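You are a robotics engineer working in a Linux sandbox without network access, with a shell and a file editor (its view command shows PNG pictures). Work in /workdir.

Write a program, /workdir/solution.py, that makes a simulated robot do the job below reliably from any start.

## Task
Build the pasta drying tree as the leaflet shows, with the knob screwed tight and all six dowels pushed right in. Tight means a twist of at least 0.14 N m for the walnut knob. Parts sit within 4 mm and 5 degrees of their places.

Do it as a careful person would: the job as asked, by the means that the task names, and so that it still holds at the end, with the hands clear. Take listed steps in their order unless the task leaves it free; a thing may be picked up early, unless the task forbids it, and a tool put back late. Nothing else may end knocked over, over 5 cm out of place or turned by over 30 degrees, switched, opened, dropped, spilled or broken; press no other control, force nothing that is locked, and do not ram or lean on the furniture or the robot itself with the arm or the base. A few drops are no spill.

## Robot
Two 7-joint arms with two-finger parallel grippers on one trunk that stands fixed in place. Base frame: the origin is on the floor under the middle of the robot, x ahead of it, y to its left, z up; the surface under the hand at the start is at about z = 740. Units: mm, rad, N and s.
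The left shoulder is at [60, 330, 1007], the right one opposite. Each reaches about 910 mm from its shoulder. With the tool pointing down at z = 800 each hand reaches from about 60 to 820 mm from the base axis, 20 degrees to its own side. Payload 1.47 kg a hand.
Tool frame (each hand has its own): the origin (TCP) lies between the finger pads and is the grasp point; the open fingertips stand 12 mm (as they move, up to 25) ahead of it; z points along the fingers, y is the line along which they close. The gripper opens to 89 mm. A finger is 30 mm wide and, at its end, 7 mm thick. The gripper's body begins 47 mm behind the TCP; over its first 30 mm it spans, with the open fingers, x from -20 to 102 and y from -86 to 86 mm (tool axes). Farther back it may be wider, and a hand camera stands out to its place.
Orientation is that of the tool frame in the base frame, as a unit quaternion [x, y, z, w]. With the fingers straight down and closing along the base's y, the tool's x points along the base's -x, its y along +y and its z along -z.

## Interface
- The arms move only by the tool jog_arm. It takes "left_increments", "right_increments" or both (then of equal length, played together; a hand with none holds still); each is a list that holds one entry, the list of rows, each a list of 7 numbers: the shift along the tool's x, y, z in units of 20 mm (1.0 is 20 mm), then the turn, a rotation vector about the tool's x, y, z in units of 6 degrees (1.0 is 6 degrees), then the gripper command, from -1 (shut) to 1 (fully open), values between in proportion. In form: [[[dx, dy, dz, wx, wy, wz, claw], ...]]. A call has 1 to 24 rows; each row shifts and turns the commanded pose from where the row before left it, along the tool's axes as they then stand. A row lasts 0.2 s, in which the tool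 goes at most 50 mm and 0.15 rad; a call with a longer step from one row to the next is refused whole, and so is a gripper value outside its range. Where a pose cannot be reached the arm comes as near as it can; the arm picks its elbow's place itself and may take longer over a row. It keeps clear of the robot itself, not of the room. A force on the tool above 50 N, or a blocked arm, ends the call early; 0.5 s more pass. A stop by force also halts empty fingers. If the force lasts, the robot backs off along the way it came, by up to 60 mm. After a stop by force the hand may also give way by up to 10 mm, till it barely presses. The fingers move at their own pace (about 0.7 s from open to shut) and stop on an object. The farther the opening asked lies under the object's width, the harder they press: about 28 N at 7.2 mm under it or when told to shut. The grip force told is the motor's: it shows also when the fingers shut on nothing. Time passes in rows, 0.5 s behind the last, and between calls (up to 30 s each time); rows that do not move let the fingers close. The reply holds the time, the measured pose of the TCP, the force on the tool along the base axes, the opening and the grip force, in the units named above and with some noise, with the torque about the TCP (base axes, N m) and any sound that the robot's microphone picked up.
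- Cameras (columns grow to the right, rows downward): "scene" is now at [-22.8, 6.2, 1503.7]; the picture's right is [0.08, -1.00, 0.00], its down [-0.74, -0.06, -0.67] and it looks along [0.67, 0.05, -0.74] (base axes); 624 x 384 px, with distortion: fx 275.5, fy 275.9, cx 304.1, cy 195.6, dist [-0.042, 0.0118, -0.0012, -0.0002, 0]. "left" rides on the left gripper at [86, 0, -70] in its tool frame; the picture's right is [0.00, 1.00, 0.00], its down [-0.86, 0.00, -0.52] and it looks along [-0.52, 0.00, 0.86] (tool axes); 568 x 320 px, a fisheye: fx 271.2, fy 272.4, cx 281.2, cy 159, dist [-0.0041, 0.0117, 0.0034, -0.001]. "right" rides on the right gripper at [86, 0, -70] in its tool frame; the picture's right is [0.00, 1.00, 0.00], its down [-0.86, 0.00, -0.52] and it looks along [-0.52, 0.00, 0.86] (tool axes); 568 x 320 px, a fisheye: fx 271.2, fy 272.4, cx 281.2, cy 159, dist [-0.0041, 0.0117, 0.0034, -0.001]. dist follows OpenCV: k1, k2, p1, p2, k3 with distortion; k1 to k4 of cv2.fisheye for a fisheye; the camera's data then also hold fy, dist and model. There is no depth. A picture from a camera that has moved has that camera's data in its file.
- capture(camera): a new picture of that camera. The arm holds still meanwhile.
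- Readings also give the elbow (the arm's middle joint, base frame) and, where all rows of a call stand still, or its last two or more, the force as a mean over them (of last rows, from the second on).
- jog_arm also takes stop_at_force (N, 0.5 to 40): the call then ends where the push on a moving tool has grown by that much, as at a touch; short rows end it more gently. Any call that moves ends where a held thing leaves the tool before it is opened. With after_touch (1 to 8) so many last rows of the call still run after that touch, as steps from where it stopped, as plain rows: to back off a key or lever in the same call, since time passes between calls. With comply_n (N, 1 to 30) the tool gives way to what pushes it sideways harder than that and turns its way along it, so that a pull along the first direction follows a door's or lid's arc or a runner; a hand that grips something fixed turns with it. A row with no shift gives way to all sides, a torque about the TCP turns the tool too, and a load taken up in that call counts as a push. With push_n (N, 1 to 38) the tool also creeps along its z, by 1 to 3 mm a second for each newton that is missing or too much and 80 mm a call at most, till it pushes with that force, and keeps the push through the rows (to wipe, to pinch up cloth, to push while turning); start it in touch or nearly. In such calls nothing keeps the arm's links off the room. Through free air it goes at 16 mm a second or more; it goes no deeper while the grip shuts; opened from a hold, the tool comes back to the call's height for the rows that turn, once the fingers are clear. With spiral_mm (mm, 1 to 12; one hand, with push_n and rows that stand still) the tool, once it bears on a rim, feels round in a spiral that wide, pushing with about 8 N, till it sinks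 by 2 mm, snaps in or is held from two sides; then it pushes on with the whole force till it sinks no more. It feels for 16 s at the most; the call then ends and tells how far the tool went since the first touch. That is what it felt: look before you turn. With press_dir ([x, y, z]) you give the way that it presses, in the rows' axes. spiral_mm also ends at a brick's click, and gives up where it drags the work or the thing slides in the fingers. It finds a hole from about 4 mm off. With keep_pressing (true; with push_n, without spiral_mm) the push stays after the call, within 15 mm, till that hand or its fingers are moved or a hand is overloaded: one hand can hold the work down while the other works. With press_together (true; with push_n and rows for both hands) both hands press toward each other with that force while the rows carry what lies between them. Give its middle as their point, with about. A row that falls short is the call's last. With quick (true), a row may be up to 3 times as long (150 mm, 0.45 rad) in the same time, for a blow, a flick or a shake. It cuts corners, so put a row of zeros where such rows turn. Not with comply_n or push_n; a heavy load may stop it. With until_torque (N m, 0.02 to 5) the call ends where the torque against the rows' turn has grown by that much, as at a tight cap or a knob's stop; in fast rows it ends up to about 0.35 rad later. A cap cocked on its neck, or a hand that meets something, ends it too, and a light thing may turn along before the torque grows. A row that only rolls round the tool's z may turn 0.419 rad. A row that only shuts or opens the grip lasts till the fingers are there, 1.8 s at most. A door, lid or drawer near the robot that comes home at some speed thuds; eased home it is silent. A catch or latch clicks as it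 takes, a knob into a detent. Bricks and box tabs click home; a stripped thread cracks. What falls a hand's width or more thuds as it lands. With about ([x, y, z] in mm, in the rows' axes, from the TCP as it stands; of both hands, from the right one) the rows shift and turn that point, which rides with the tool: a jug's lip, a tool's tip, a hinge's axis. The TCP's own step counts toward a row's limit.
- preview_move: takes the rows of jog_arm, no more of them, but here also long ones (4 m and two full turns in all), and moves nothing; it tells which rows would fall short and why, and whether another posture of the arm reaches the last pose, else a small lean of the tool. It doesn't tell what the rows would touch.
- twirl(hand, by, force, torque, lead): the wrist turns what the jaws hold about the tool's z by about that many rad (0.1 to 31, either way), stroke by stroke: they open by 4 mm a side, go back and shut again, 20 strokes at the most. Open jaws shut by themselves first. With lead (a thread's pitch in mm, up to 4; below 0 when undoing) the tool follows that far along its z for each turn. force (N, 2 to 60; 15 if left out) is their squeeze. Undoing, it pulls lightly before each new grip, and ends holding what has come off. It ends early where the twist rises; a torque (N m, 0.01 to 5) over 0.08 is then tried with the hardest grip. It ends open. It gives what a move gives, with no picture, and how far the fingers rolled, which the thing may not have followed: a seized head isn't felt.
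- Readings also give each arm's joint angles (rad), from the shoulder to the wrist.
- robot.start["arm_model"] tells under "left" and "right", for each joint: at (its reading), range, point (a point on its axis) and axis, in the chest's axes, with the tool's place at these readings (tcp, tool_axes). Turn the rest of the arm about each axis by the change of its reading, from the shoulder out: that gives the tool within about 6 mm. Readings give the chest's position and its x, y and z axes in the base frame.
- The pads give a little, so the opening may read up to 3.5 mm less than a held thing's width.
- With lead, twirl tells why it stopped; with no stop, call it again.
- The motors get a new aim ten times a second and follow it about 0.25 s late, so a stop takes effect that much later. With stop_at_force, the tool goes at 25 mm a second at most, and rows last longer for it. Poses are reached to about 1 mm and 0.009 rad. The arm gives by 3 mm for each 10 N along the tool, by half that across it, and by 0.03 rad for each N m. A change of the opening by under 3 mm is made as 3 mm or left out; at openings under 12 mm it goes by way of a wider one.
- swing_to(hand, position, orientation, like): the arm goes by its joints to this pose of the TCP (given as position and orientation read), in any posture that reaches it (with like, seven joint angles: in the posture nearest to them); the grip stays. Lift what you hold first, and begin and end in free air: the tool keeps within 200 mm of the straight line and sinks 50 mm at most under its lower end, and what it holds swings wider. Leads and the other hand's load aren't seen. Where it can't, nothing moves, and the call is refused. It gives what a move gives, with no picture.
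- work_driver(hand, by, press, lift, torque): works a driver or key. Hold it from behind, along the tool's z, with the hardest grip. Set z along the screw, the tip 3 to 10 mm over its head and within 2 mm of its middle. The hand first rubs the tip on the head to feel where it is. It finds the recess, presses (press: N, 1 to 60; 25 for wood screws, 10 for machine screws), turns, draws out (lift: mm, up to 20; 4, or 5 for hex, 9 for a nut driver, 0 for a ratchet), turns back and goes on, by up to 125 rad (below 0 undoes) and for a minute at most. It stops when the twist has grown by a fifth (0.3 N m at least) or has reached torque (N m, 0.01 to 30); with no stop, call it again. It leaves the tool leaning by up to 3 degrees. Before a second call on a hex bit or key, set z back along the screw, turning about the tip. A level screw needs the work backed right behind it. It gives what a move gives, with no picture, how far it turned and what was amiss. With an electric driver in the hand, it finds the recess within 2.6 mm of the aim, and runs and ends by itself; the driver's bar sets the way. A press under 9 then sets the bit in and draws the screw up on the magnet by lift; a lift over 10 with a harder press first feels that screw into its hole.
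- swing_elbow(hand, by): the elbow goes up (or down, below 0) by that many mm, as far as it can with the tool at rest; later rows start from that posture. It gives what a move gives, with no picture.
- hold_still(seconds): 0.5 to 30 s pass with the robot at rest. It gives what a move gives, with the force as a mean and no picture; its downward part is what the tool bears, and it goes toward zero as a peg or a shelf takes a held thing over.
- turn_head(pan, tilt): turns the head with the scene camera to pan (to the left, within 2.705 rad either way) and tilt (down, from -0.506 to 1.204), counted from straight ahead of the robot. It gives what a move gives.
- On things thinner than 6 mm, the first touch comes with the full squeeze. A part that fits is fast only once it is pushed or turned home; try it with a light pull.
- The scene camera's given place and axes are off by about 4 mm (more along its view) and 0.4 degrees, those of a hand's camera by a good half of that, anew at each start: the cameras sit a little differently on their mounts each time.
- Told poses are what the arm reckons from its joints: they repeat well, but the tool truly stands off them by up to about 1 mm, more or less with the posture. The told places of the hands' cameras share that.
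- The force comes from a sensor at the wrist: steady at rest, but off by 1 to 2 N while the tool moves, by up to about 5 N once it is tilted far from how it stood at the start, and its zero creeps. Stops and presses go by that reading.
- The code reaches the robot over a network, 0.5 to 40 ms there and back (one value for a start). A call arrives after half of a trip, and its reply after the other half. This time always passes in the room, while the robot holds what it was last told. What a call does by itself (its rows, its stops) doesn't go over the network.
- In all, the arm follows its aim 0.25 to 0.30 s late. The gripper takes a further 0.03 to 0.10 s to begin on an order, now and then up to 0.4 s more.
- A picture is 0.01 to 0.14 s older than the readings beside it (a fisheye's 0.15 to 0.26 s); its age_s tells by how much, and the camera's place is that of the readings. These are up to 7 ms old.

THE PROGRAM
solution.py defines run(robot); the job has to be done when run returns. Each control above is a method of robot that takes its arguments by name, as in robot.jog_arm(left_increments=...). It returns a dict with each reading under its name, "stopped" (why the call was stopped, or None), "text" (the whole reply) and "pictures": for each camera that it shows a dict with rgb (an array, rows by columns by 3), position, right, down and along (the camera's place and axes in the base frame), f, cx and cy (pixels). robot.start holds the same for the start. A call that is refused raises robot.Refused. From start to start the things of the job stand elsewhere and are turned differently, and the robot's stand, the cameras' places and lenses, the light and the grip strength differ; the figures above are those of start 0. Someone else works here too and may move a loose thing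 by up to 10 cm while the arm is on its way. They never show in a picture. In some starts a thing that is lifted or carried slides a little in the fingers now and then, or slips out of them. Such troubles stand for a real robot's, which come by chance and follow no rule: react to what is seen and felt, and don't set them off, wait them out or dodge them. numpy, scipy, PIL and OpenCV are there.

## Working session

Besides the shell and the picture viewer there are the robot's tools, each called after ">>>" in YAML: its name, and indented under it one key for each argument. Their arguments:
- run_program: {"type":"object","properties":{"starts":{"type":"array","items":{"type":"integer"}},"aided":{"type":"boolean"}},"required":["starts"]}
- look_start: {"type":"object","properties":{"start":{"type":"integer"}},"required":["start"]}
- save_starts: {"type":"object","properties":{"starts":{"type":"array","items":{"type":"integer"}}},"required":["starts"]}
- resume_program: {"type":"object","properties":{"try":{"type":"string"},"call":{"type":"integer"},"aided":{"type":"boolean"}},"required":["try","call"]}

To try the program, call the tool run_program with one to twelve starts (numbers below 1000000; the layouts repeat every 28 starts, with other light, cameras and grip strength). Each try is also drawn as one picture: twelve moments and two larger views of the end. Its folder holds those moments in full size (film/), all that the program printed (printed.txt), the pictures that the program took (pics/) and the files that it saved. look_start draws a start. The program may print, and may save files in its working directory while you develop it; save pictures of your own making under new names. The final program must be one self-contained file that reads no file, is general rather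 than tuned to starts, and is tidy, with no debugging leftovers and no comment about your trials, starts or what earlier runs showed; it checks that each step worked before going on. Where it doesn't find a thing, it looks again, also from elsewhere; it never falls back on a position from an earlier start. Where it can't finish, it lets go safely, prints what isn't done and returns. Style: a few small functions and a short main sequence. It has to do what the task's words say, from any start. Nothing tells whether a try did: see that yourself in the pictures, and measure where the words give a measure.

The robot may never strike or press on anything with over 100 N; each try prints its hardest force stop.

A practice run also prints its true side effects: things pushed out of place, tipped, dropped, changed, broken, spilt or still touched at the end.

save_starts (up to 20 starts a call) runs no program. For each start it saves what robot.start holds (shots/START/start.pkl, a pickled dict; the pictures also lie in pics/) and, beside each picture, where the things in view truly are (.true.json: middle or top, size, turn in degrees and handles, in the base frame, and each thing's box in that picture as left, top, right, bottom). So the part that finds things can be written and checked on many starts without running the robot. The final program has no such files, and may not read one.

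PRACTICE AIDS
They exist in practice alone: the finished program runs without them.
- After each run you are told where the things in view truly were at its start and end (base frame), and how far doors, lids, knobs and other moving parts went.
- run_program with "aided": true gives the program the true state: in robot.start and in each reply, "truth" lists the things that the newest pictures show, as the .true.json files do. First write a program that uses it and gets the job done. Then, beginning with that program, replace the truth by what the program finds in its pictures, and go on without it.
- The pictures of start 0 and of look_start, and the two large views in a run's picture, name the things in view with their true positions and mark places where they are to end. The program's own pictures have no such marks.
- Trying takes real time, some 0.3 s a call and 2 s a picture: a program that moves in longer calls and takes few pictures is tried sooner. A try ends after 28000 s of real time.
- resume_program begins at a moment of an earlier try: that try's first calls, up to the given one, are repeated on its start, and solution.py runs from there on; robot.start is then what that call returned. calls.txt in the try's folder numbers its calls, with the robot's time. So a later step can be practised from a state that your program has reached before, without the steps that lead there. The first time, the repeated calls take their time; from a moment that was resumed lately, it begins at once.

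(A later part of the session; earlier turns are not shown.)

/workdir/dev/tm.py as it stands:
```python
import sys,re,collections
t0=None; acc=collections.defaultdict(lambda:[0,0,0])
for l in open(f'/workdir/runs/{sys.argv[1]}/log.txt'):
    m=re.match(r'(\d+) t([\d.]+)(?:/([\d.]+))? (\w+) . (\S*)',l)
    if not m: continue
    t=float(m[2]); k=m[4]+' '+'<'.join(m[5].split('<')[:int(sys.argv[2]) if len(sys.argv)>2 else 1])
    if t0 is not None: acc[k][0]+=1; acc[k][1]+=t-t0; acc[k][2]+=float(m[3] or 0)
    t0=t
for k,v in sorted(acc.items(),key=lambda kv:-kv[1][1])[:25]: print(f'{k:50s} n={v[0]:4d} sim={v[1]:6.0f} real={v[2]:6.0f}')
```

>>> run_program:
  starts: [113,119,129,132,135,122]
  aided: true

```text
start 113: the program ran to its end; ended at 1236 s after 787 calls; force stops 0; side effects: none; picture: runs/023_start113/film.png
truly, at the start (base frame, mm): marble foot middle [739.0, -99.0, 772.0], turned -106.0 degrees; beech post middle [605.0, -378.0, 753.0], turned 99.0 degrees; six-sided hub middle [538.0, -117.0, 758.0], turned 71.0 degrees; birch dowel middle [569.0, 215.0, 757.0], turned 18.0 degrees; birch dowel middle [607.0, 227.0, 757.0], turned 18.0 degrees; birch dowel middle [645.0, 239.0, 757.0], turned 18.0 degrees; birch dowel middle [684.0, 252.0, 757.0], turned -162.0 degrees; birch dowel middle [721.0, 264.0, 757.0], turned 18.0 degrees; birch dowel middle [759.0, 276.0, 757.0], turned 18.0 degrees; walnut knob middle [687.0, -361.0, 758.0], turned -29.0 degrees
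truly, at the end (base frame, mm): marble foot middle [553.0, -192.0, 772.0], turned -62.0 degrees; beech post middle [553.0, -192.0, 922.0], turned 56.0 degrees; six-sided hub middle [553.0, -192.0, 1052.0], turned 55.0 degrees; birch dowel middle [440.0, -181.0, 1062.0], turned 113.0 degrees; birch dowel middle [488.0, -284.0, 1062.0], turned 174.0 degrees; birch dowel middle [505.0, -89.0, 1062.0], turned 56.0 degrees; birch dowel middle [601.0, -294.0, 1062.0], turned -1.0 degrees; birch dowel middle [666.0, -202.0, 1062.0], turned -66.0 degrees; birch dowel middle [618.0, -99.0, 1062.0], turned -6.0 degrees; walnut knob middle [553.0, -192.0, 1088.0], turned 57.0 degrees
111 Setback: the hub is not where it was
124 Setback: the left hand cannot get there
680 Setback: the dowel is not where it was
787 The drying tree is built.

start 119: the program ran to its end; ended at 1292 s after 839 calls; force stops 0; side effects: none; picture: runs/023_start119/film.png
truly, at the start (base frame, mm): marble foot middle [688.0, 64.0, 772.0], turned 154.0 degrees; beech post middle [420.0, -115.0, 753.0], turned 89.0 degrees; six-sided hub middle [469.0, 153.0, 758.0], turned -175.0 degrees; birch dowel middle [568.0, 425.0, 757.0], turned -30.0 degrees; birch dowel middle [603.0, 405.0, 757.0], turned -30.0 degrees; birch dowel middle [638.0, 385.0, 757.0], turned -30.0 degrees; birch dowel middle [673.0, 365.0, 757.0], turned 150.0 degrees; birch dowel middle [707.0, 346.0, 757.0], turned -30.0 degrees; birch dowel middle [742.0, 326.0, 757.0], turned -30.0 degrees; walnut knob middle [622.0, -250.0, 758.0], turned 87.0 degrees; dowel rest middle [656.0, 375.0, 748.0], turned -120.0 degrees
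truly, at the end (base frame, mm): marble foot middle [507.0, -175.0, 772.0], turned 177.0 degrees; beech post middle [507.0, -175.0, 922.0], turned 55.0 degrees; six-sided hub middle [507.0, -175.0, 1052.0], turned -127.0 degrees; birch dowel middle [395.0, -160.0, 1062.0], turned -131.0 degrees; birch dowel middle [439.0, -266.0, 1062.0], turned -66.0 degrees; birch dowel middle [551.0, -279.0, 1062.0], turned -8.0 degrees; birch dowel middle [619.0, -190.0, 1062.0], turned -68.0 degrees; birch dowel middle [575.0, -84.0, 1062.0], turned 115.0 degrees; birch dowel middle [461.0, -72.0, 1063.0], turned 169.0 degrees; walnut knob middle [507.0, -175.0, 1088.0], turned 115.0 degrees
124 Setback: the knob does not stay in place
180 Setback: the hub is not where it was
839 The drying tree is built.

start 129: the program ran to its end; ended at 248 s after 166 calls; force stops 0; side effects: tree knob on the floor; picture: runs/023_start129/film.png
truly, at the start (base frame, mm): marble foot middle [827.0, -46.0, 772.0], turned 100.0 degrees; beech post middle [590.0, -317.0, 753.0], turned 85.0 degrees; six-sided hub middle [650.0, -22.0, 758.0], turned 177.0 degrees; birch dowel middle [592.0, 323.0, 757.0], turned -29.0 degrees; birch dowel middle [627.0, 304.0, 757.0], turned -29.0 degrees; birch dowel middle [662.0, 284.0, 757.0], turned -29.0 degrees; birch dowel middle [698.0, 264.0, 757.0], turned 151.0 degrees; birch dowel middle [732.0, 246.0, 757.0], turned -29.0 degrees; birch dowel middle [767.0, 227.0, 757.0], turned -29.0 degrees; walnut knob middle [700.0, -442.0, 758.0], turned 90.0 degrees; dowel rest middle [680.0, 274.0, 748.0], turned -119.0 degrees
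truly, at the end (base frame, mm): marble foot middle [827.0, -46.0, 772.0], turned 100.0 degrees; beech post middle [826.0, -46.0, 922.0], turned 40.0 degrees; six-sided hub middle [826.0, -46.0, 1052.0], turned 161.0 degrees; birch dowel middle [592.0, 323.0, 757.0], turned -29.0 degrees; birch dowel middle [627.0, 304.0, 757.0], turned -29.0 degrees; birch dowel middle [662.0, 284.0, 757.0], turned -29.0 degrees; birch dowel middle [698.0, 264.0, 757.0], turned 151.0 degrees; birch dowel middle [732.0, 246.0, 757.0], turned -29.0 degrees; birch dowel middle [767.0, 227.0, 757.0], turned -29.0 degrees; walnut knob middle [-674.0, -563.0, 17.0], turned -21.0 degrees
57 Setback: the hub has left the fingers
80 Setback: the right hand cannot get there
115 Setback: the right arm was stopped: stopped (right hand): the held thing left the tool; the commanded pose is now the measured one
130 Setback: not found: knob
144 Setback: not found: knob
158 Setback: not found: knob
166 Not done: knob, dowels

start 132: the program ran to its end; ended at 1202 s after 762 calls; force stops 0; side effects: none; picture: runs/023_start132/film.png
truly, at the start (base frame, mm): marble foot middle [674.0, -326.0, 772.0], turned 149.0 degrees; beech post middle [487.0, -472.0, 753.0], turned 81.0 degrees; six-sided hub middle [565.0, -44.0, 758.0], turned -176.0 degrees; birch dowel middle [543.0, 133.0, 757.0], turned 1.0 degrees; birch dowel middle [583.0, 134.0, 757.0], turned 1.0 degrees; birch dowel middle [623.0, 134.0, 757.0], turned 1.0 degrees; birch dowel middle [664.0, 135.0, 757.0], turned -179.0 degrees; birch dowel middle [703.0, 136.0, 757.0], turned 1.0 degrees; birch dowel middle [743.0, 137.0, 757.0], turned 1.0 degrees; walnut knob middle [573.0, -503.0, 758.0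], turned 112.0 degrees; dowel rest middle [643.0, 135.0, 748.0], turned -89.0 degrees
truly, at the end (base frame, mm): marble foot middle [509.0, -202.0, 772.0], turned 176.0 degrees; beech post middle [509.0, -202.0, 922.0], turned -6.0 degrees; six-sided hub middle [509.0, -202.0, 1052.0], turned 171.0 degrees; birch dowel middle [398.0, -184.0, 1062.0], turned 111.0 degrees; birch dowel middle [439.0, -291.0, 1062.0], turned 174.0 degrees; birch dowel middle [551.0, -308.0, 1062.0], turned -132.0 degrees; birch dowel middle [621.0, -220.0, 1062.0], turned 51.0 degrees; birch dowel middle [580.0, -114.0, 1062.0], turned -10.0 degrees; birch dowel middle [467.0, -97.0, 1063.0], turned 53.0 degrees; walnut knob middle [509.0, -202.0, 1088.0], turned 175.0 degrees
86 Setback: the left hand cannot get there
104 Setback: the fingers missed the post
136 Setback: the hub is not where it was
762 The drying tree is built.

start 135: the program ran to its end; ended at 307 s after 193 calls; force stops 0; side effects: none; picture: runs/023_start135/film.png
truly, at the start (base frame, mm): marble foot middle [638.0, -68.0, 772.0], turned 80.0 degrees; beech post middle [615.0, -399.0, 753.0], turned 96.0 degrees; six-sided hub middle [799.0, -289.0, 758.0], turned 104.0 degrees; birch dowel middle [561.0, 250.0, 757.0], turned -8.0 degrees; birch dowel middle [601.0, 244.0, 757.0], turned -8.0 degrees; birch dowel middle [641.0, 239.0, 757.0], turned -8.0 degrees; birch dowel middle [681.0, 233.0, 757.0], turned 172.0 degrees; birch dowel middle [720.0, 227.0, 757.0], turned -8.0 degrees; birch dowel middle [759.0, 222.0, 757.0], turned -8.0 degrees; walnut knob middle [808.0, -101.0, 758.0], turned 39.0 degrees; dowel rest middle [661.0, 236.0, 748.0], turned -98.0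 degrees
truly, at the end (base frame, mm): marble foot middle [557.0, -168.0, 772.0], turned 103.0 degrees; beech post middle [557.0, -168.0, 922.0], turned -17.0 degrees; six-sided hub middle [557.0, -168.0, 1052.0], turned 163.0 degrees; birch dowel middle [561.0, 250.0, 757.0], turned -8.0 degrees; birch dowel middle [601.0, 244.0, 757.0], turned -8.0 degrees; birch dowel middle [641.0, 239.0, 757.0], turned -8.0 degrees; birch dowel middle [681.0, 233.0, 757.0], turned 172.0 degrees; birch dowel middle [720.0, 227.0, 757.0], turned -8.0 degrees; birch dowel middle [759.0, 222.0, 757.0], turned -8.0 degrees; walnut knob middle [510.0, -459.0, 758.0], turned 59.0 degrees
130 Setback: the hub is not where it was
146 Setback: the hub is not where it was
162 Setback: the hub is not where it was
178 Setback: the hub is not where it was
193 Not done: knob, dowels

start 122: the program ran to its end; ended at 929 s after 489 calls; force stops 0; side effects: none; picture: runs/023_start122/film.png
truly, at the start (base frame, mm): marble foot middle [435.0, 24.0, 772.0], turned 3.0 degrees; beech post middle [469.0, -276.0, 753.0], turned 101.0 degrees; six-sided hub middle [684.0, -312.0, 758.0], turned -122.0 degrees; birch dowel middle [455.0, 311.0, 757.0], turned -31.0 degrees; birch dowel middle [489.0, 290.0, 757.0], turned -31.0 degrees; birch dowel middle [523.0, 269.0, 757.0], turned -31.0 degrees; birch dowel middle [559.0, 247.0, 757.0], turned 149.0 degrees; birch dowel middle [592.0, 227.0, 757.0], turned -31.0 degrees; birch dowel middle [626.0, 206.0, 757.0], turned -31.0 degrees; walnut knob middle [643.0, -43.0, 758.0], turned -173.0 degrees; dowel rest middle [541.0, 258.0, 748.0], turned -121.0 degrees
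truly, at the end (base frame, mm): marble foot middle [501.0, -172.0, 772.0], turned 24.0 degrees; beech post middle [501.0, -171.0, 922.0], turned 144.0 degrees; six-sided hub middle [501.0, -171.0, 1052.0], turned -96.0 degrees; birch dowel middle [455.0, 311.0, 757.0], turned -31.0 degrees; birch dowel middle [489.0, 290.0, 757.0], turned -31.0 degrees; birch dowel middle [523.0, 269.0, 757.0], turned -31.0 degrees; birch dowel middle [559.0, 247.0, 757.0], turned 149.0 degrees; birch dowel middle [592.0, 227.0, 757.0], turned -31.0 degrees; birch dowel middle [626.0, 206.0, 757.0], turned -31.0 degrees; walnut knob middle [501.0, -171.0, 1088.0], turned 144.0 degrees
109 Setback: the hub is not where it was
157 Setback: the hub is not where it was
173 Setback: the hub is not where it was
189 Setback: the hub is not where it was
205 Setback: the hub is not where it was
212 Setback: the hub is not where it was
228 Setback: the hub is not where it was
244 Setback: the hub is not where it was
260 Setback: the hub is not where it was
267 Setback: the hub is not where it was
283 Setback: the hub is not where it was
299 Setback: the hub is not where it was
315 Setback: the hub is not where it was
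322 Setback: the hub is not where it was
338 Setback: the hub is not where it was
354 Setback: the hub is not where it was
370 Setback: the hub is not where it was
377 Setback: the hub is not where it was
393 Setback: the hub is not where it was
409 Setback: the hub is not where it was
425 Setback: the hub is not where it was
432 Setback: the hub is not where it was
448 Setback: the hub is not where it was
464 Setback: the hub is not where it was
480 Setback: the hub is not where it was
489 Not done: dowel 1, dowel 2, dowel 3, dowel 4, dowel 5, dowel 6
```

```bash
cd /workdir; for r in runs/023_*; do echo $r $(ls -l --time-style=full-iso $r | awk '{print substr($7,1,8),$9}' | grep "log.txt\|solution" | tr '\n' ' ') $(grep "== STEP" $r/log.txt | tail -1); done; python dev/tm.py 023_start132 1; dev/lt 023_start129 46 116 | grep -v "FIT" | cut -c1-200 | sed -e 's/foot [^;]*; //'
```

```text
runs/023_start113 10:14:57 log.txt 09:35:47 solution.py 778 == STEP 10 clear_away cpu40 pic83
runs/023_start119 10:15:21 log.txt 09:35:27 solution.py 830 == STEP 10 clear_away cpu29 pic94
runs/023_start122 09:53:31 log.txt 09:35:28 solution.py 484 == STEP 10 clear_away cpu47 pic45
runs/023_start129 09:40:58 log.txt 09:35:29 solution.py 162 == STEP 4 clear_away cpu15 pic28
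runs/023_start132 10:12:36 log.txt 09:35:29 solution.py 753 == STEP 10 clear_away cpu35 pic83
runs/023_start135 09:42:32 log.txt 09:35:47 solution.py 180 == STEP 4 clear_away cpu13 pic24
jog_arm go                                         n= 175 sim=   351 real=   577
swing_to travel                                    n= 151 sim=   219 real=   347
jog_arm grip                                       n=  97 sim=   187 real=   332
twirl screw_knob                                   n=   4 sim=   167 real=   222
jog_arm go_both                                    n= 152 sim=   143 real=   410
hold_still travel                                  n=  71 sim=    78 real=   110
jog_arm press                                      n=   3 sim=    42 real=    82
jog_arm turn_tree                                  n=   6 sim=     8 real=    19
turn_head survey                                   n=   4 sim=     3 real=     4
hold_still push_on                                 n=   2 sim=     2 real=     4
46 t70/1.5 jog_arm r grip<open<pick_up<push_on  [770.5 -92.9 919.5] F [ 0.7 -0.5  0.9] M [-0.07, 0.17, 0.09] w 88.9  
50    truth right post [826, -46, 922] 39/0; hub [650, -22, 758] 177/0; knob [700, -442, 758] 90/0
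51 t76/1.0 jog_arm r grip<pick_up<push_on  [607.4 -40.2 848.6] F [ 0.5 -0.5  0.7] M [0.01, 0.14, 0.05] w 88.9  
52 t77/1.4 jog_arm r go<pick_up<push_on  [632.5 -30.6 802. ] F [ 0.3 -0.3  0.9] M [-0.01, 0.14, 0.02] w 88.9  
53 t80/2.2 jog_arm r go<pick_up<push_on {'stop_at_force': 7} [650.5 -21.1 767.6] F [ 0.4 -0.6  0.6] M [0.03, 0.12, 0.05] w 88.9  
54    truth right post [826, -46, 922] 39/0; hub [650, -22, 758] 177/0; knob [700, -442, 758] 90/0
55 t81/2.4 jog_arm r grip<pick_up<push_on  [650.7 -21.3 767.7] F [-0.2 -1.   0.7] M [0.03, 0.14, 0.06] w 80.1  
56 t83/4.3 jog_arm r go<pick_up<push_on  [650.2 -21.2 836.9] F [ 0.5 -0.5  0.1] M [0.03, 0.1, 0.05] w 45.1 STOP stopped in row 8 (right hand): the held thing left the tool; the commanded pose is now t
57    truth right post [826, -46, 922] 39/0; hub [651, -16, 758] 175/0; knob [700, -442, 758] 90/0
57 ## Setback: the hub has left the fingers
58 t85/1.5 jog_arm l grip<let_go<free_hands  [ 329.9  619.7 1079.9] F [ 0.4  0.4 -0.7] M [-0.01, 0.01, 0.01] w 88.9  
59 t87/1.9 jog_arm l go<let_go<free_hands  [ 308.7  598.6 1174.2] F [ 0.5  0.3 -0.7] M [0.0, 0.02, 0.02] w 88.9  
60 t88/1.7 jog_arm r grip<let_go<free_hands  [650.2 -21.1 837.1] F [ 0.4 -0.5  0.4] M [0.02, 0.1, 0.04] w 22.0  
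61 t90/1.8 jog_arm r go<let_go<free_hands  [608.4 -42.4 917.3] F [ 0.6 -0.5  0.5] M [0.03, 0.13, 0.05] w 22.0  
67 t98/0.9 turn_head r survey {'pan': 0, 'tilt': 0.85} [ 329.9 -620.2 1080.3] F [ 0.  -0.5 -0.4] M [0.04, -0.02, 0.01] w 22.0  
68    truth scene post [826, -46, 922] 39/0; hub [651, -16, 758] 175/0; knob [700, -442, 758] 90/0
69 t102/3.1 jog_arm r grip<open<pick_up<push_on  [ 329.9 -620.2 1080.3] F [ 0.  -0.4 -0.3] M [0.02, -0.02, 0.0] w 88.9  
73    truth right post [826, -46, 922] 39/0; hub [651, -16, 758] 175/0; knob [700, -442, 758] 90/0
74 t107/1.1 jog_arm r grip<pick_up<push_on  [607.3 -37.6 848.6] F [ 0.3 -0.7  1. ] M [0.01, 0.15, 0.06] w 88.9  
75 t109/1.4 jog_arm r go<pick_up<push_on  [633.6 -23.8 801.5] F [ 0.7 -0.4  0.8] M [-0.01, 0.18, 0.04] w 88.9  
76 t111/2.7 jog_arm r go<pick_up<push_on {'stop_at_force': 7} [651.4 -15.3 767.9] F [ 0.5 -0.5  0.6] M [0.02, 0.14, 0.05] w 88.9  
77    truth right post [826, -46, 922] 39/0; hub [651, -16, 758] 175/0; knob [700, -442, 758] 90/0
78 t113/2.5 jog_arm r grip<pick_up<push_on  [651.4 -15.3 767.9] F [ 0.2 -0.9  0.4] M [0.07, 0.1, 0.07] w 80.1  
79 t115/3.4 jog_arm r go<pick_up<push_on  [650.9 -15.3 837.6] F [ 0.6 -0.7 -0.3] M [0.02, 0.18, 0.07] w 80.1  
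80    truth right post [826, -46, 922] 39/0; hub [650, -16, 828] 175/0; knob [700, -442, 758] 90/0
80 ## Setback: the right hand cannot get there
81 t116/2.4 jog_arm l grip<let_go<free_hands  [ 330.1  619.9 1079.9] F [ 0.4  0.6 -0.8] M [-0.03, 0.01, 0.0] w 88.9  
82 t118/3.3 jog_arm l go<let_go<free_hands  [ 308.8  598.3 1173.7] F [ 0.5  0.6 -0.8] M [-0.04, 0.01, 0.0] w 88.9  
88 t127/1.5 turn_head r survey {'pan': 0, 'tilt': 0.85} [ 331.6 -619.4 1080.2] F [ 0.1 -0.6 -1.1] M [0.06, 0.01, 0.02] w 80.1  
89    truth scene post [826, -46, 922] 39/0; hub [328, -617, 1068] 104/17; knob [700, -442, 758] 90/0
93    truth right post [826, -46, 922] 39/0; hub [731, -93, 1054] 161/4; knob [700, -442, 758] 90/0
94 t136/3.8 jog_arm r go<hold_over<push_on  [ 731.2  -91.7 1130.5] F [ 0.4 -0.6 -0.6] M [0.04, 0.13, 0.05] w 80.1  
95 t138/3.3 jog_arm r go<hold_over<push_on  [ 827.2  -45.1 1129.9] F [ 0.3 -0.7 -0.9] M [0.06, 0.09, 0.06] w 80.1  
96    truth right post [826, -46, 922] 39/0; hub [827, -46, 1117] 161/1; knob [700, -442, 758] 90/0
97 t139/1.8 jog_arm r go<hold_over<push_on  [ 826.4  -45.4 1115.7] F [ 0.3 -0.8 -0.9] M [0.07, 0.09, 0.07] w 80.1  
98 t160/37.9 jog_arm r press<push_on {'push_n': 20, 'press_dir': [-0.74, 0.0, 0.67], 'spiral_mm': 4} [ 826.5  -45.9 1064.5] F [ 0.  -0.6  6.9] M [-0.01, 0.22, 0.0] w 80.1  the right tool went since th
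99 t161/2.0 hold_still r push_on  [ 826.5  -45.9 1064.5] F [ 0.2 -0.8  6.8] M [-0.01, 0.21, 0.05] w 80.1  
99 ## SEAT hub [ 0.1 -0.3 -0.4] [ 0.3 -0.3  0.1]
100 t163/2.3 jog_arm r grip<let_go<push_on  [ 826.4  -46.1 1064.5] F [ 0.1 -0.8  0.5] M [0.06, 0.09, 0.06] w 88.9  
101 t165/1.6 jog_arm r go<let_go<push_on  [ 783.2  -54.  1138.6] F [ 0.5 -0.5  0.2] M [0.05, 0.1, 0.04] w 88.9  
101 == STEP 3 screw_knob cpu9 pic17
105    truth right post [826, -46, 922] 40/0; hub [826, -46, 1052] 161/0; knob [700, -442, 758] 90/0
106 t171/1.8 jog_arm r grip<pick_up<screw_knob  [ 699.7 -440.   875.1] F [ 0.  -0.1  0.1] M [0.02, 0.0, 0.0] w 59.8  
107 t173/1.2 jog_arm r go<pick_up<screw_knob  [ 700.4 -441.6  815.7] F [-0.1  0.2  0.2] M [-0.03, -0.01, 0.01] w 59.8  
108 t176/2.0 jog_arm r go<pick_up<screw_knob {'stop_at_force': 7} [ 699.4 -441.3  772.9] F [ 0.1 -0.1  0.1] M [0.01, 0.02, 0.01] w 59.8  
109 t177/0.9 jog_arm r go<pick_up<screw_knob {'stop_at_force': 7} [ 699.5 -441.2  773.1] F [ 0.  -0.4 -0.2] M [0.06, 0.01, 0.0] w 59.8  
110    truth right post [826, -46, 922] 40/0; hub [826, -46, 1052] 161/0; knob [700, -442, 758] 90/0
111 t179/2.1 jog_arm r grip<pick_up<screw_knob  [ 699.5 -441.   773.1] F [-0.3 -0.3 -0.2] M [0.04, -0.03, 0.0] w 33.2  
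112 t181/2.8 jog_arm r go<pick_up<screw_knob  [ 700.1 -440.4  843.4] F [-0.1 -0.1 -0.1] M [0.02, -0.01, -0.01] w 33.2  
113    truth right post [826, -46, 922] 40/0; hub [826, -46, 1052] 161/0; knob [700, -441, 828] 90/0
114 t183/2.2 jog_arm r go<screw_knob  [ 700.2 -440.9  902.7] F [-0.2 -0.1 -0.1] M [0.03, -0.03, 0.0] w 33.2  
115 t184/1.8 swing_to r travel<park<screw_knob  [ 537.3 -590.4 1049.9] F [-0.2 -0.6  0.3] M [0.07, -0.02, 0.01] w 0.0 STOP stopped (right hand): the held thing left the tool; the commanded pose is now
115 ## Setback: the right arm was stopped: stopped (right hand): the held thing left the tool; the commanded pose is now the measured one
116 t186/1.3 jog_arm l grip<let_go<free_hands  [ 330.9  619.8 1080. ] F [ 0.5  0.6 -0.8] M [-0.03, 0.01, 0.0] w 88.9  heard: thud, thud, thud
```

```bash
cd /workdir && for s in 113:111 119:180 132:136 135:130 122:109 122:157; do r=023_start${s%:*}; c=${s#*:}; echo "== $s"; grep "^$c .*truth" runs/$r/log.txt | sed -e 's/dowel [^;]*; //g' | cut -c1-170; grep "^$c .*FIT" runs/$r/log.txt | cut -c1-150 | head -4; done; grep -c "held thing left" runs/023*/log.txt; cat dev/show.py
```

```text
== 113:111
111    truth right foot [557, -199, 772] -139/0; post [557, -199, 922] -19/0; hub [557, -199, 1052] -18/0; knob [490, -213, 1136] -1/2
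111    FIT 45 knob check_load<hold_over<screw_knob share 0.33 mid [ 489.4 -212.7 1134.7] moved [ 0.3 -0.  -0.8] [-0.   0.8  0. ]
111    FIT 46 knob check_load<hold_over<screw_knob share 0.76 mid [ 489.8 -212.6 1135.2] moved [ 1.1  0.1 -1.3] [-0.  -0.5 -0. ]
111    FIT 47 hub find<hold_over<screw_knob share 0.05 mid [ 546.6 -187.  1052.8] moved [ 2.7 -2.8  0. ] [-0.   0.   3.5]
111    FIT 48 hub find<hold_over<screw_knob share 0.10 mid [ 544.7 -194.7 1052.8] moved [ 0.1 -2.5 -0. ] [ 0.  -0.  -7.3]
== 119:180
180    truth right foot [495, -157, 772] 139/0; post [495, -157, 922] 19/0; hub [495, -157, 1052] -161/0; knob [445, -192, 1133] 95/2
180    FIT 98 knob check_load<hold_over<screw_knob share 0.81 mid [ 444.5 -192.3 1131.9] moved [ 0.5 -0.1 -0.4] [0.1 0.1 0. ]
180    FIT 99 knob check_load<hold_over<screw_knob share 0.81 mid [ 444.8 -192.3 1132.2] moved [ 0.7  0.  -0.6] [-0.   0.2 -0. ]
180    FIT 100 hub find<hold_over<screw_knob share 0.01 mid [ 503.7 -185.7 1049.9] moved [-0.3 -1.2  0. ] [0. 0. 4.]
180    FIT 101 hub find<hold_over<screw_knob share 0.03 mid [ 516.7 -180.1 1049.8] moved [ 4.9  2.4 -0. ] [ 0.  -0.   1.8]
== 132:136
136    truth right foot [540, -235, 772] 142/0; post [540, -235, 922] -38/0; hub [540, -235, 1052] 143/0; knob [460, -205, 1135] 143/1
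136    FIT 40 knob check_load<hold_over<screw_knob share 0.87 mid [ 459.9 -205.6 1134.4] moved [ 0.7  0.  -0.5] [-0.  -0.6 -0. ]
136    FIT 41 knob check_load<hold_over<screw_knob share 0.84 mid [ 460.1 -205.5 1134.5] moved [ 0.8  0.  -0.6] [ 0.  -0.2 -0. ]
136    FIT 42 hub find<hold_over<screw_knob share 0.10 mid [ 524.7 -199.4 1052.9] moved [ 3.9  5.4 -0. ] [ 0.  -0.  10.5]
136    FIT 43 hub find<hold_over<screw_knob share 0.08 mid [ 534.3 -209.3 1052.8] moved [8.1 1.4 0. ] [-0.   0.   4.1]
== 135:130
130    truth right foot [557, -168, 772] 103/0; post [557, -168, 922] -17/0; hub [557, -168, 1052] 163/0; knob [512, -190, 1132] 91/2
130    FIT 57 knob check_load<hold_over<screw_knob share 0.70 mid [ 511.6 -189.6 1130.9] moved [ 0.2 -0.1 -0.1] [ 0.1 -0.1  0. ]
130    FIT 58 knob check_load<hold_over<screw_knob share 0.91 mid [ 512.1 -189.6 1131.4] moved [ 1.1 -0.1 -0.6] [ 0.  -1.3  0. ]
130    FIT 59 hub find<hold_over<screw_knob share 0.03 mid [ 573.  -183.6 1049.6] moved [-0.2  4.1  0. ] [0.  0.  3.4]
130    FIT 60 hub find<hold_over<screw_knob share 0.08 mid [ 585.6 -183.4 1049.6] moved [ 6.5 -1.2 -0. ] [ 0.   0.  -2.2]
== 122:109
109    truth right foot [489, -155, 772] 22/0; post [488, -154, 922] 142/0; hub [488, -155, 1052] -98/0; knob [442, -206, 1131] -178/2
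109    FIT 38 knob check_load<hold_over<screw_knob share 0.33 mid [ 441.8 -207.  1129.7] moved [ 0.4 -0.   0.3] [-0. -1. -0.]
109    FIT 39 knob check_load<hold_over<screw_knob share 0.74 mid [ 442.2 -206.8 1130.2] moved [ 0.8 -0.  -0.3] [ 0.  -0.8 -0. ]
109    FIT 40 hub find<hold_over<screw_knob share 0.01 mid [ 497.4 -178.7 1048.9] moved [-1.   3.2 -0. ] [ 0.  -0.   0.9]
109    FIT 41 hub find<hold_over<screw_knob share 0.04 mid [ 508.5 -180.3 1048.9] moved [ 2.8 -1.7  0. ] [0.  0.  5.9]
== 122:157
157    truth right foot [501, -172, 772] 24/0; post [501, -171, 922] 144/0; hub [501, -171, 1052] -96/0; knob [501, -171, 1088] 144/0
157    FIT 62 hub find<hold_hub<turn_tree<fit_dowel share 0.27 mid [ 500.6 -171.6 1049.5] moved [0.2 0.6 0.2] [-0.   0.  -1.6]
157    FIT 63 hub find<hold_hub<turn_tree<fit_dowel share 0.25 mid [ 500.6 -171.6 1049.5] moved [-0.3 -7.4  0.2] [-0.   0.  13.3]
157    FIT 64 hub find<hold_hub<turn_tree<fit_dowel share 0.25 mid [ 500.6 -171.5 1049.4] moved [-0.3 -7.3  0.2] [ -0.    0.  -16.4]
157    FIT 65 hub find<hold_hub<turn_tree<fit_dowel share 0.26 mid [ 500.6 -171.7 1049.5] moved [8.2 0.  0.2] [-0.   0.  13.3]
runs/023_start113/log.txt:0
runs/023_start119/log.txt:0
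runs/023_start122/log.txt:0
runs/023_start129/log.txt:3
runs/023_start132/log.txt:1
runs/023_start135/log.txt:0
exec(open('/workdir/dev/load.py').read())
def views_of(l):
    out=[]
    for lens,cam,clear in l['views']:
        v=View(lens,cam); v.clear=np.unpackbits(clear).reshape(v.clear.shape); out.append(v)
    return out
if __name__=='__main__':
    L=pickle.load(open(f'/workdir/runs/{sys.argv[1]}/fits.pkl','rb')); ims=[]
    for i in map(int,sys.argv[3:]):
        for v in views_of(L[i]):
            im=draw(v,[(kind_of(L[i]['name']),L[i]['T'])],float(sys.argv[2]))
            cv2.putText(im,f"{i} {L[i]['where'][:40]} {L[i]['share']:.2f}",(8,18),0,0.5,(0,255,255)); ims.append(im)
    grid(ims,max(1,int(3.2/float(sys.argv[2]))))
```

```bash
cd /workdir && for s in 113 119 132 135 122; do echo == $s; grep "slide_tree" runs/023_start$s/log.txt | grep -v "swing_to.* w [0-9.]* *$\|hold_still" | cut -c1-220; done; dev/lt 023_start132 84 86;  dev/lt 023_start113 111 124 | grep -v FIT | cut -c1-170
```

```text
== 113
92 t145/1.5 jog_arm l grip<slide_tree<screw_knob  [ 329.8  619.8 1079.7] F [ 0.2  0.3 -0.2] M [-0.01, 0.02, -0.02] w 69.8  
97 t157/6.3 jog_arm l go<slide_tree<screw_knob {'stop_at_force': 7} [732.6 -98.1 836.7] F [0.5 0.7 0.1] M [-0.03, 0.03, -0.13] w 69.8  
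98 t158/1.6 jog_arm l go<slide_tree<screw_knob {'stop_at_force': 7} [731.7 -97.2 835.7] F [ 0.4  0.7 -0.1] M [-0.02, 0.02, -0.12] w 69.8  
99 t160/2.5 jog_arm l grip<slide_tree<screw_knob  [731.7 -97.2 835.7] F [0.4 0.7 0.1] M [-0.01, 0.02, -0.11] w 26.1  
100 t165/13.6 jog_arm l go<slide_tree<screw_knob  [ 569.2 -164.5  837.5] F [8.9 5.3 0.4] M [0.05, 0.11, 0.14] w 26.5  
101 t167/4.6 jog_arm l go<slide_tree<screw_knob  [ 539.9 -178.3  837.3] F [10.2  4.6  0.2] M [0.06, -0.01, 0.17] w 26.9  
102 t169/3.7 jog_arm l grip<slide_tree<screw_knob  [ 539.8 -178.5  837.7] F [0.4 0.6 0.1] M [-0.02, 0.03, -0.1] w 69.8  
103 t171/2.5 jog_arm l go<slide_tree<screw_knob  [ 482.5 -113.7  864.4] F [0.2 0.2 0.1] M [0.0, 0.01, -0.05] w 69.8  
124 t200/2.0 jog_arm l grip<slide_tree<screw_knob  [ 330.1  619.8 1080. ] F [ 0.2  0.3 -0.3] M [-0.01, 0.02, -0.01] w 69.8  
136 t216/1.7 jog_arm l grip<slide_tree<screw_knob  [ 330.2  620.3 1079.6] F [ 0.1  0.3 -0.3] M [-0.01, 0.01, -0.02] w 69.8  
141 t226/5.2 jog_arm l go<slide_tree<screw_knob {'stop_at_force': 7} [ 562.8 -185.7  836.4] F [0.3 0.5 0.2] M [0.0, 0.03, -0.07] w 69.8  
142 t228/2.7 jog_arm l grip<slide_tree<screw_knob  [ 553.9 -191.9  837.2] F [-9.3 -3.2  0.8] M [-0.16, 0.2, 0.01] w 27.3  
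143 t229/3.5 jog_arm l go<slide_tree<screw_knob  [ 543.3 -180.3  837.9] F [ 7.3 -5.8  0.1] M [-0.16, 0.0, 0.05] w 26.5  
144 t232/3.0 jog_arm l grip<slide_tree<screw_knob  [ 542.8 -180.5  837.9] F [0.5 0.5 0. ] M [-0.02, 0.02, -0.1] w 69.8  
145 t234/2.3 jog_arm l go<slide_tree<screw_knob  [ 488.1 -109.9  863.4] F [0.2 0.4 0. ] M [-0.01, 0.02, -0.07] w 69.8  
== 119
161 t245/1.9 jog_arm l grip<slide_tree<screw_knob  [ 329.9  619.9 1080. ] F [-0.2  0.   0.1] M [0.0, -0.03, 0.01] w 69.9  
166 t256/6.5 jog_arm l go<slide_tree<screw_knob {'stop_at_force': 7} [684.1  69.1 836.9] F [-0.1  0.2  0. ] M [-0.01, 0.0, 0.02] w 69.9  
167 t257/1.2 jog_arm l go<slide_tree<screw_knob {'stop_at_force': 7} [683.5  69.9 835.8] F [-0.2  0.   0.2] M [0.03, 0.01, 0.04] w 69.9  
168 t259/2.2 jog_arm l grip<slide_tree<screw_knob  [683.6  70.5 836.2] F [2.6 0.5 0. ] M [0.05, -0.09, 0.03] w 26.0  
169 t264/11.6 jog_arm l go<slide_tree<screw_knob  [578.1 -73.8 835.4] F [7.2 8.  0.3] M [0.05, -0.36, 0.33] w 25.6  
170 t269/8.2 jog_arm l go<slide_tree<screw_knob  [ 501.2 -178.2  834.3] F [4.1 6.4 0.2] M [-0.38, -0.05, 0.07] w 27.6  
171 t271/3.2 jog_arm l grip<slide_tree<screw_knob  [ 500.9 -178.1  834.4] F [-0.4  0.7 -0.1] M [-0.05, -0.01, 0.03] w 69.9  
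172 t273/2.3 jog_arm l go<slide_tree<screw_knob  [477.2 -99.6 864. ] F [-0.1  0.   0.2] M [0.03, 0.02, 0.03] w 69.9  
193 t302/1.8 jog_arm l grip<slide_tree<screw_knob  [ 329.9  620.1 1080. ] F [-0.1  0.1  0. ] M [-0.02, -0.04, 0.01] w 69.9  
198 t312/5.2 jog_arm l go<slide_tree<screw_knob {'stop_at_force': 7} [ 500.8 -147.3  836.2] F [-0.1  0.2 -0.1] M [-0.02, -0.01, 0.0] w 69.9  
199 t314/2.9 jog_arm l grip<slide_tree<screw_knob  [ 494.9 -149.7  836.4] F [-7.7 -0.6  0.4] M [0.0, 0.12, 0.05] w 26.8  
200 t316/4.4 jog_arm l go<slide_tree<screw_knob  [ 507.6 -173.5  834.5] F [ 0.6  8.  -0.2] M [0.12, -0.03, 0.02] w 25.6  
201 t318/3.2 jog_arm l grip<slide_tree<screw_knob  [ 507.6 -173.9  834.6] F [ 0.   0.3 -0.1] M [-0.03, -0.01, 0.0] w 70.5  
202 t320/2.5 jog_arm l go<slide_tree<screw_knob  [482.7 -96.9 863.8] F [-0.2  0.2 -0.2] M [-0.03, -0.01, 0.03] w 70.5  
== 132
86 t153/1.6 jog_arm l grip<slide_tree<screw_knob  [ 329.8  619.8 1080. ] F [-0.1 -1.   0.1] M [0.1, 0.0, 0.04] w 70.0  
98 t169/1.8 jog_arm l grip<slide_tree<screw_knob  [ 329.8  619.6 1080.4] F [ 0.1 -1.2  0.4] M [0.11, 0.01, 0.06] w 70.0  
103 t179/5.2 jog_arm l go<slide_tree<screw_knob {'stop_at_force': 7} [925.4 224.5 836.4] F [-0.3 -1.4  0.3] M [0.06, 0.01, 0.18] w 70.0  
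104 t181/1.9 jog_arm l grip<slide_tree<screw_knob  [925.4 224.5 836.3] F [-0.3 -1.4  0.3] M [0.06, 0.02, 0.19] w 0.0  
119 t202/2.8 jog_arm l grip<slide_tree<screw_knob  [ 329.8  620.1 1079.5] F [ 0.1 -1.3  0.4] M [0.13, 0.02, 0.07] w 69.5  
124 t214/5.4 jog_arm l go<slide_tree<screw_knob {'stop_at_force': 7} [ 666.4 -313.4  836.6] F [0.4 0.7 0.5] M [0.01, 0.04, -0.12] w 69.5  
125 t215/2.6 jog_arm l grip<slide_tree<screw_knob  [ 666.1 -313.6  836.8] F [-0.7 -0.2  1.2] M [0.01, 0.12, -0.13] w 26.0  
126 t221/13.0 jog_arm l go<slide_tree<screw_knob  [ 518.3 -196.6  837.4] F [0.2 1.1 0.5] M [0.02, 0.01, -0.07] w 0.0 STOP stopped in row 24 (left hand): the held thing left the tool; the commanded pose is now the measure
127 t224/3.8 jog_arm l grip<slide_tree<screw_knob  [ 518.8 -198.   837.2] F [0.2 1.1 0.6] M [0.03, 0.03, -0.06] w 70.4  
128 t225/2.4 jog_arm l go<slide_tree<screw_knob  [ 501.1 -114.   865.4] F [0.2 1.1 0.7] M [0.05, 0.02, -0.08] w 70.4  
149 t252/1.6 jog_arm l grip<slide_tree<screw_knob  [ 329.7  620.2 1080.4] F [-0.1 -0.9  0.2] M [0.1, 0.0, 0.03] w 70.0  
154 t262/4.6 jog_arm l go<slide_tree<screw_knob {'stop_at_force': 7} [ 540.9 -225.3  836.3] F [0.3 1.  0.6] M [0.03, 0.02, -0.09] w 70.0  
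155 t264/2.5 jog_arm l grip<slide_tree<screw_knob  [ 539.  -226.   836.5] F [-2.6  1.2  1. ] M [-0.05, 0.09, -0.09] w 27.9  
156 t267/5.4 jog_arm l go<slide_tree<screw_knob  [ 504.6 -184.7  837.5] F [ 6.7 -5.5  0.5] M [0.01, -0.02, 0.03] w 26.0  
157 t269/3.0 jog_arm l grip<slide_tree<screw_knob  [ 504.8 -184.9  838.1] F [0.2 1.  0.4] M [0.0, 0.01, -0.06] w 69.5  
158 t271/2.3 jog_arm l go<slide_tree<screw_knob  [482.4 -99.3 864.8] F [0.2 0.9 0.8] M [0.04, 0.03, -0.08] w 69.5  
== 135
113 t180/1.9 jog_arm l grip<slide_tree<screw_knob  [ 330.2  619.8 1079.6] F [0.  0.3 0.3] M [-0.04, 0.03, -0.01] w 70.1  
118 t190/5.5 jog_arm l go<slide_tree<screw_knob {'stop_at_force': 7} [635.  -62.3 835.8] F [ 0.5 -1.2 -1.2] M [-0.13, -0.04, 0.03] w 70.1  
119 t192/3.1 jog_arm l grip<slide_tree<screw_knob  [635.6 -61.3 836. ] F [ 2.2  0.8 -1. ] M [-0.04, -0.03, 0.02] w 25.9  
120 t196/10.8 jog_arm l go<slide_tree<screw_knob  [ 567.7 -179.   834.1] F [ 4.3  5.3 -1.2] M [0.07, -0.21, 0.02] w 25.6  
121 t199/4.2 jog_arm l grip<slide_tree<screw_knob  [ 567.6 -178.9  833.6] F [ 0.4 -1.5 -1.4] M [-0.08, -0.1, 0.15] w 70.4  
122 t201/2.5 jog_arm l go<slide_tree<screw_knob  [ 506.1 -122.4  864.8] F [ 0.7 -1.  -1.4] M [-0.11, -0.08, 0.06] w 70.4  
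== 122
89 t155/1.6 jog_arm l grip<slide_tree<screw_knob  [ 330.1  619.6 1080.3] F [ 0.8  0.7 -0.4] M [-0.07, 0.09, 0.01] w 70.0  
95 t168/5.6 jog_arm l go<slide_tree<screw_knob {'stop_at_force': 7} [434.6  30.9 837.4] F [ 1.  -0.4 -1.1] M [-0.15, 0.03, -0.13] w 70.0  
96 t169/1.4 jog_arm l go<slide_tree<screw_knob {'stop_at_force': 7} [434.7  31.  836.5] F [ 1.  -0.2 -1.2] M [-0.17, 0.03, -0.14] w 70.0  
97 t171/2.7 jog_arm l grip<slide_tree<screw_knob  [434.4  30.1 836. ] F [-1.5 -0.2 -1. ] M [-0.16, 0.11, -0.14] w 25.9  
98 t176/10.4 jog_arm l go<slide_tree<screw_knob  [ 488.3 -146.7  833.1] F [-2.1  7.2 -1.1] M [-0.74, -0.14, -0.13] w 28.4  
99 t178/3.0 jog_arm l go<slide_tree<screw_knob  [ 497.3 -177.2  833.3] F [-1.8  7.1 -1.3] M [-0.78, -0.13, -0.18] w 28.4  
100 t181/4.4 jog_arm l grip<slide_tree<screw_knob  [ 497.8 -176.4  831.6] F [ 0.4 -0.3 -1.1] M [-0.14, -0.05, -0.04] w 69.7  
101 t183/2.9 jog_arm l go<slide_tree<screw_knob  [ 462.1 -103.8  863.1] F [ 0.8 -0.4 -0.9] M [-0.11, -0.02, -0.09] w 69.7  
122 t215/1.8 jog_arm l grip<slide_tree<screw_knob  [ 329.8  620.3 1079.7] F [ 0.7  0.7 -0.6] M [-0.07, 0.07, -0.01] w 69.7  
127 t227/5.3 jog_arm l go<slide_tree<screw_knob {'stop_at_force': 7} [ 488.5 -142.   836.5] F [ 0.6 -0.4 -1. ] M [-0.12, -0.04, -0.06] w 69.7  
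128 t229/2.7 jog_arm l grip<slide_tree<screw_knob  [ 484.1 -144.9  836.7] F [-4.6 -1.6 -0.7] M [-0.18, 0.04, -0.24] w 25.9  
129 t231/5.3 jog_arm l go<slide_tree<screw_knob  [ 501.  -173.6  833.5] F [-2.6  8.1 -0.9] M [0.04, 0.15, -0.14] w 25.6  
130 t234/3.8 jog_arm l grip<slide_tree<screw_knob  [ 500.1 -174.8  833.4] F [ 0.7 -0.3 -1.3] M [-0.18, -0.06, -0.07] w 70.4  
131 t236/2.0 jog_arm l go<slide_tree<screw_knob  [ 464.6 -101.7  862.9] F [ 0.8 -0.7 -1.7] M [-0.2, -0.08, -0.06] w 70.4  
86 t153/1.6 jog_arm l grip<slide_tree<screw_knob  [ 329.8  619.8 1080. ] F [-0.1 -1.   0.1] M [0.1, 0.0, 0.04] w 70.0  
86 ## Setback: the left hand cannot get there
111    truth right foot [557, -199, 772] -139/0; post [557, -199, 922] -19/0; hub [557, -199, 1052] -18/0; knob [490, -213, 1136] -1/2
111 ## Setback: the hub is not where it was
112 t184/3.1 jog_arm l grip<let_go<free_hands  [ 329.9  620.1 1080.4] F [ 0.1  0.4 -0.4] M [-0.02, 0.01, -0.03] w 88.9  
113 t185/2.5 jog_arm l go<let_go<free_hands  [ 308.4  598.6 1173.9] F [ 0.   0.1 -0.4] M [0.02, 0.0, -0.01] w 88.9  
119 t193/1.2 turn_head r survey {'pan': 0, 'tilt': 0.85} [ 330.6 -619.3 1080. ] F [ 0.1  0.3 -0.4] M [-0.04, -0.01, -0.03] w 33.5  
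120    truth scene foot [557, -199, 772] -139/0; post [557, -199, 922] -19/0; hub [557, -199, 1052] -18/0; knob [336, -625, 1067] -79/30
121 t197/4.8 jog_arm r go<screw_knob  [ 330.2 -619.8 1139.8] F [-0.3  0.2 -0.6] M [-0.02, -0.07, -0.02] w 33.5  
124 t200/2.0 jog_arm l grip<slide_tree<screw_knob  [ 330.1  619.8 1080. ] F [ 0.2  0.3 -0.3] M [-0.01, 0.02, -0.01] w 69.8  
124 ## Setback: the left hand cannot get there
```

```bash
cd /workdir && dev/lt 023_start119 82 124 | grep -v "grip<\|travel" | sed -e 's/foot [^;]*; //' -e 's/pick_up<screw_knob//' | cut -c1-170 | head -24; echo; W=700 SKIP=zzz dev/lg 023_start113 675 680 | sed -e 's/dowel [^;]* 106[0-9]\][^;]*; //g' | cut -c1-220
```

```text
82 t138/2.3 jog_arm r go< {'stop_at_force': 7} [ 621.4 -250.9  772.7] F [ 0.3 -0.2 -0.4] M [0.03, 0.05, 0.0] w 60.1  
83    truth right post [688, 64, 922] 34/0; hub [688, 64, 1052] -146/0; knob [622, -250, 758] 87/0
83    FIT 41 knob find< share 0.54 mid [ 622.4 -250.3  757.8] moved [ 0.2  0.1 -0.2] [-0.   0.  -1.5]
83    FIT 42 knob find< share 0.53 mid [ 622.4 -250.2  757.8] moved [ 2.4 -0.2 -0.2] [-0.   0.  -1.3]
83    FIT 43 knob find< share 0.51 mid [ 622.4 -250.2  757.8] moved [ 2.4 -0.2 -0.2] [-0.   0.   2.2]
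83    FIT 44 knob find< share 0.51 mid [ 622.4 -250.3  757.8] moved [ 2.4 -0.3 -0.2] [-0.   0.   0.1]
83    FIT 45 knob find< share 0.00 mid [ 580.  -212.5  758. ] moved [0. 0. 0.] [0. 0. 0.]
83    FIT 46 knob find< share 0.00 mid [ 580.  -212.5  758. ] moved [0. 0. 0.] [ 0.  0. -0.]
83    FIT 47 knob find< share 0.00 mid [ 580.  -212.5  758. ] moved [0. 0. 0.] [0. 0. 0.]
84 t140/1.8 jog_arm r go<  [ 623.5 -249.5  875. ] F [ 0.1 -0.3 -0.6] M [0.04, 0.04, -0.01] w 60.1  
88    truth right post [688, 64, 922] 34/0; hub [688, 64, 1052] -146/0; knob [622, -250, 758] 87/0
88    FIT 48 knob find< share 0.99 mid [ 622.2 -250.5  757.9] moved [ 0.  -0.1 -0. ] [-0.   0.   0.2]
90 t147/1.1 jog_arm r go<  [ 622.5 -250.2  815.3] F [ 0.1 -0.4 -0.4] M [0.06, 0.02, -0.01] w 60.1  
91 t149/1.8 jog_arm r go< {'stop_at_force': 7} [ 621.9 -250.3  773.1] F [ 0.2 -0.2 -0.4] M [0.03, 0.03, 0.0] w 60.1  
92 t151/0.8 jog_arm r go< {'stop_at_force': 7} [ 622.  -250.2  773.1] F [ 0.1 -0.3 -0.5] M [0.03, 0.02, -0.01] w 60.1  
93    truth right post [688, 64, 922] 34/0; hub [688, 64, 1052] -146/0; knob [622, -250, 758] 87/0
93    FIT 49 knob find< share 0.52 mid [ 622.2 -250.3  757.7] moved [ 0.1  0.2 -0.2] [-0.  0.  1.]
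93    FIT 50 knob find< share 0.50 mid [ 622.3 -250.3  757.8] moved [-0.2  2.2 -0.2] [-0.   0.   0.9]
93    FIT 51 knob find< share 0.50 mid [ 622.3 -250.2  757.8] moved [-0.2  2.3 -0.2] [-0.   0.   1.6]
93    FIT 52 knob find< share 0.50 mid [ 622.3 -250.3  757.8] moved [-0.2  2.2 -0.2] [-0.   0.   0.6]
93    FIT 53 knob find< share 0.00 mid [ 580.  -212.5  758. ] moved [0. 0. 0.] [0. 0. 0.]
93    FIT 54 knob find< share 0.00 mid [ 580.  -212.5  758. ] moved [0. 0. 0.] [ 0.  0. -0.]
93    FIT 55 knob find< share 0.00 mid [ 580.  -212.5  758. ] moved [0. 0. 0.] [0. 0. 0.]
94 t153/1.7 jog_arm r go<  [ 622.5 -250.3  874.9] F [ 0.1 -0.3 -0.6] M [0.05, 0.01, 0.0] w 60.1  

675 t1093/6.8 jog_arm l grip<open<pick_up<fit_dowel  [ 430.4   44.8 1075.4] F [0.  0.5 0.1] M [0.02, 0.03, -0.02] w 88.9  
680    truth left foot [553, -192, 772] -62/0; post [553, -192, 922] 57/0; hub [553, -192, 1052] 54/0; dowel [645, 239, 757] 18/90; knob [553, -192, 1088] 59/0; rest [664, 245, 748] -72/0; board [980, 405, 748] -85/0
680    FIT 333 dowel find<pick_up<fit_dowel share 0.00 mid [764.7 280.2 757. ] moved [-3.  -0.7 -0. ] [-0.  -0.  -4.8]
680 ## Setback: the dowel is not where it was
```

```bash
cd /workdir && grep "FIT.*dowel find" runs/023_start113/log.txt | awk '{print $1,$3,$7,$9,$10,$11,$12}' | head -24 | tr '\n' '|'; python dev/show.py 023_start119 1 49 48 && cp dev/a.png dev/b.png && python dev/show.py 023_start122 1 62 && python -c "
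import cv2,numpy as np
a=cv2.imread('dev/b.png')[:,:1136];b=cv2.imread('dev/a.png')[:,:568];cv2.imwrite('dev/a.png',np.hstack([a,b]))"
```

```text
192 87 1.00 [569. 214.2 756. ]|195 88 0.88 [569.2 213.4 755.2] moved|195 89 0.90 [569. 214. 755.9] moved|195 90 0.21 [569. 213.9 746.7] moved|200 91 0.99 [569.4 213.4 755.8] moved|291 135 0.84 [607.4 226.3 756.3] moved|291 136 0.99 [645.6 238.6 756. ]|291 137 0.80 [646.8 239.6 746.5] moved|291 138 0.84 [607.4 226.3 756.3] moved|291 139 0.30 [609.8 217.4 746.6] moved|294 140 0.95 [607.4 225.7 755.8] moved|298 141 0.99 [607.1 226.5 756.2] moved|390 185 0.74 [645.1 238.8 756.1] moved|390 186 0.75 [645.1 238.8 756.1] moved|390 187 0.30 [647.3 230.6 747. ]|390 188 0.99 [684.4 251.5 756.1] moved|390 189 0.76 [685.6 252.6 746.3] moved|393 190 0.99 [684.7 250.4 755.7] moved|397 191 0.99 [683.9 251.6 756.2] moved|486 235 0.00 [690.7 256. 757. ]|486 236 0.94 [721.2 262.7 755.5] moved|486 237 0.31 [725. 255.1 746.5] moved|486 238 0.98 [644.9 238.3 756.1] moved|486 239 0.23 [645.4 228.8 746.4] moved|
```

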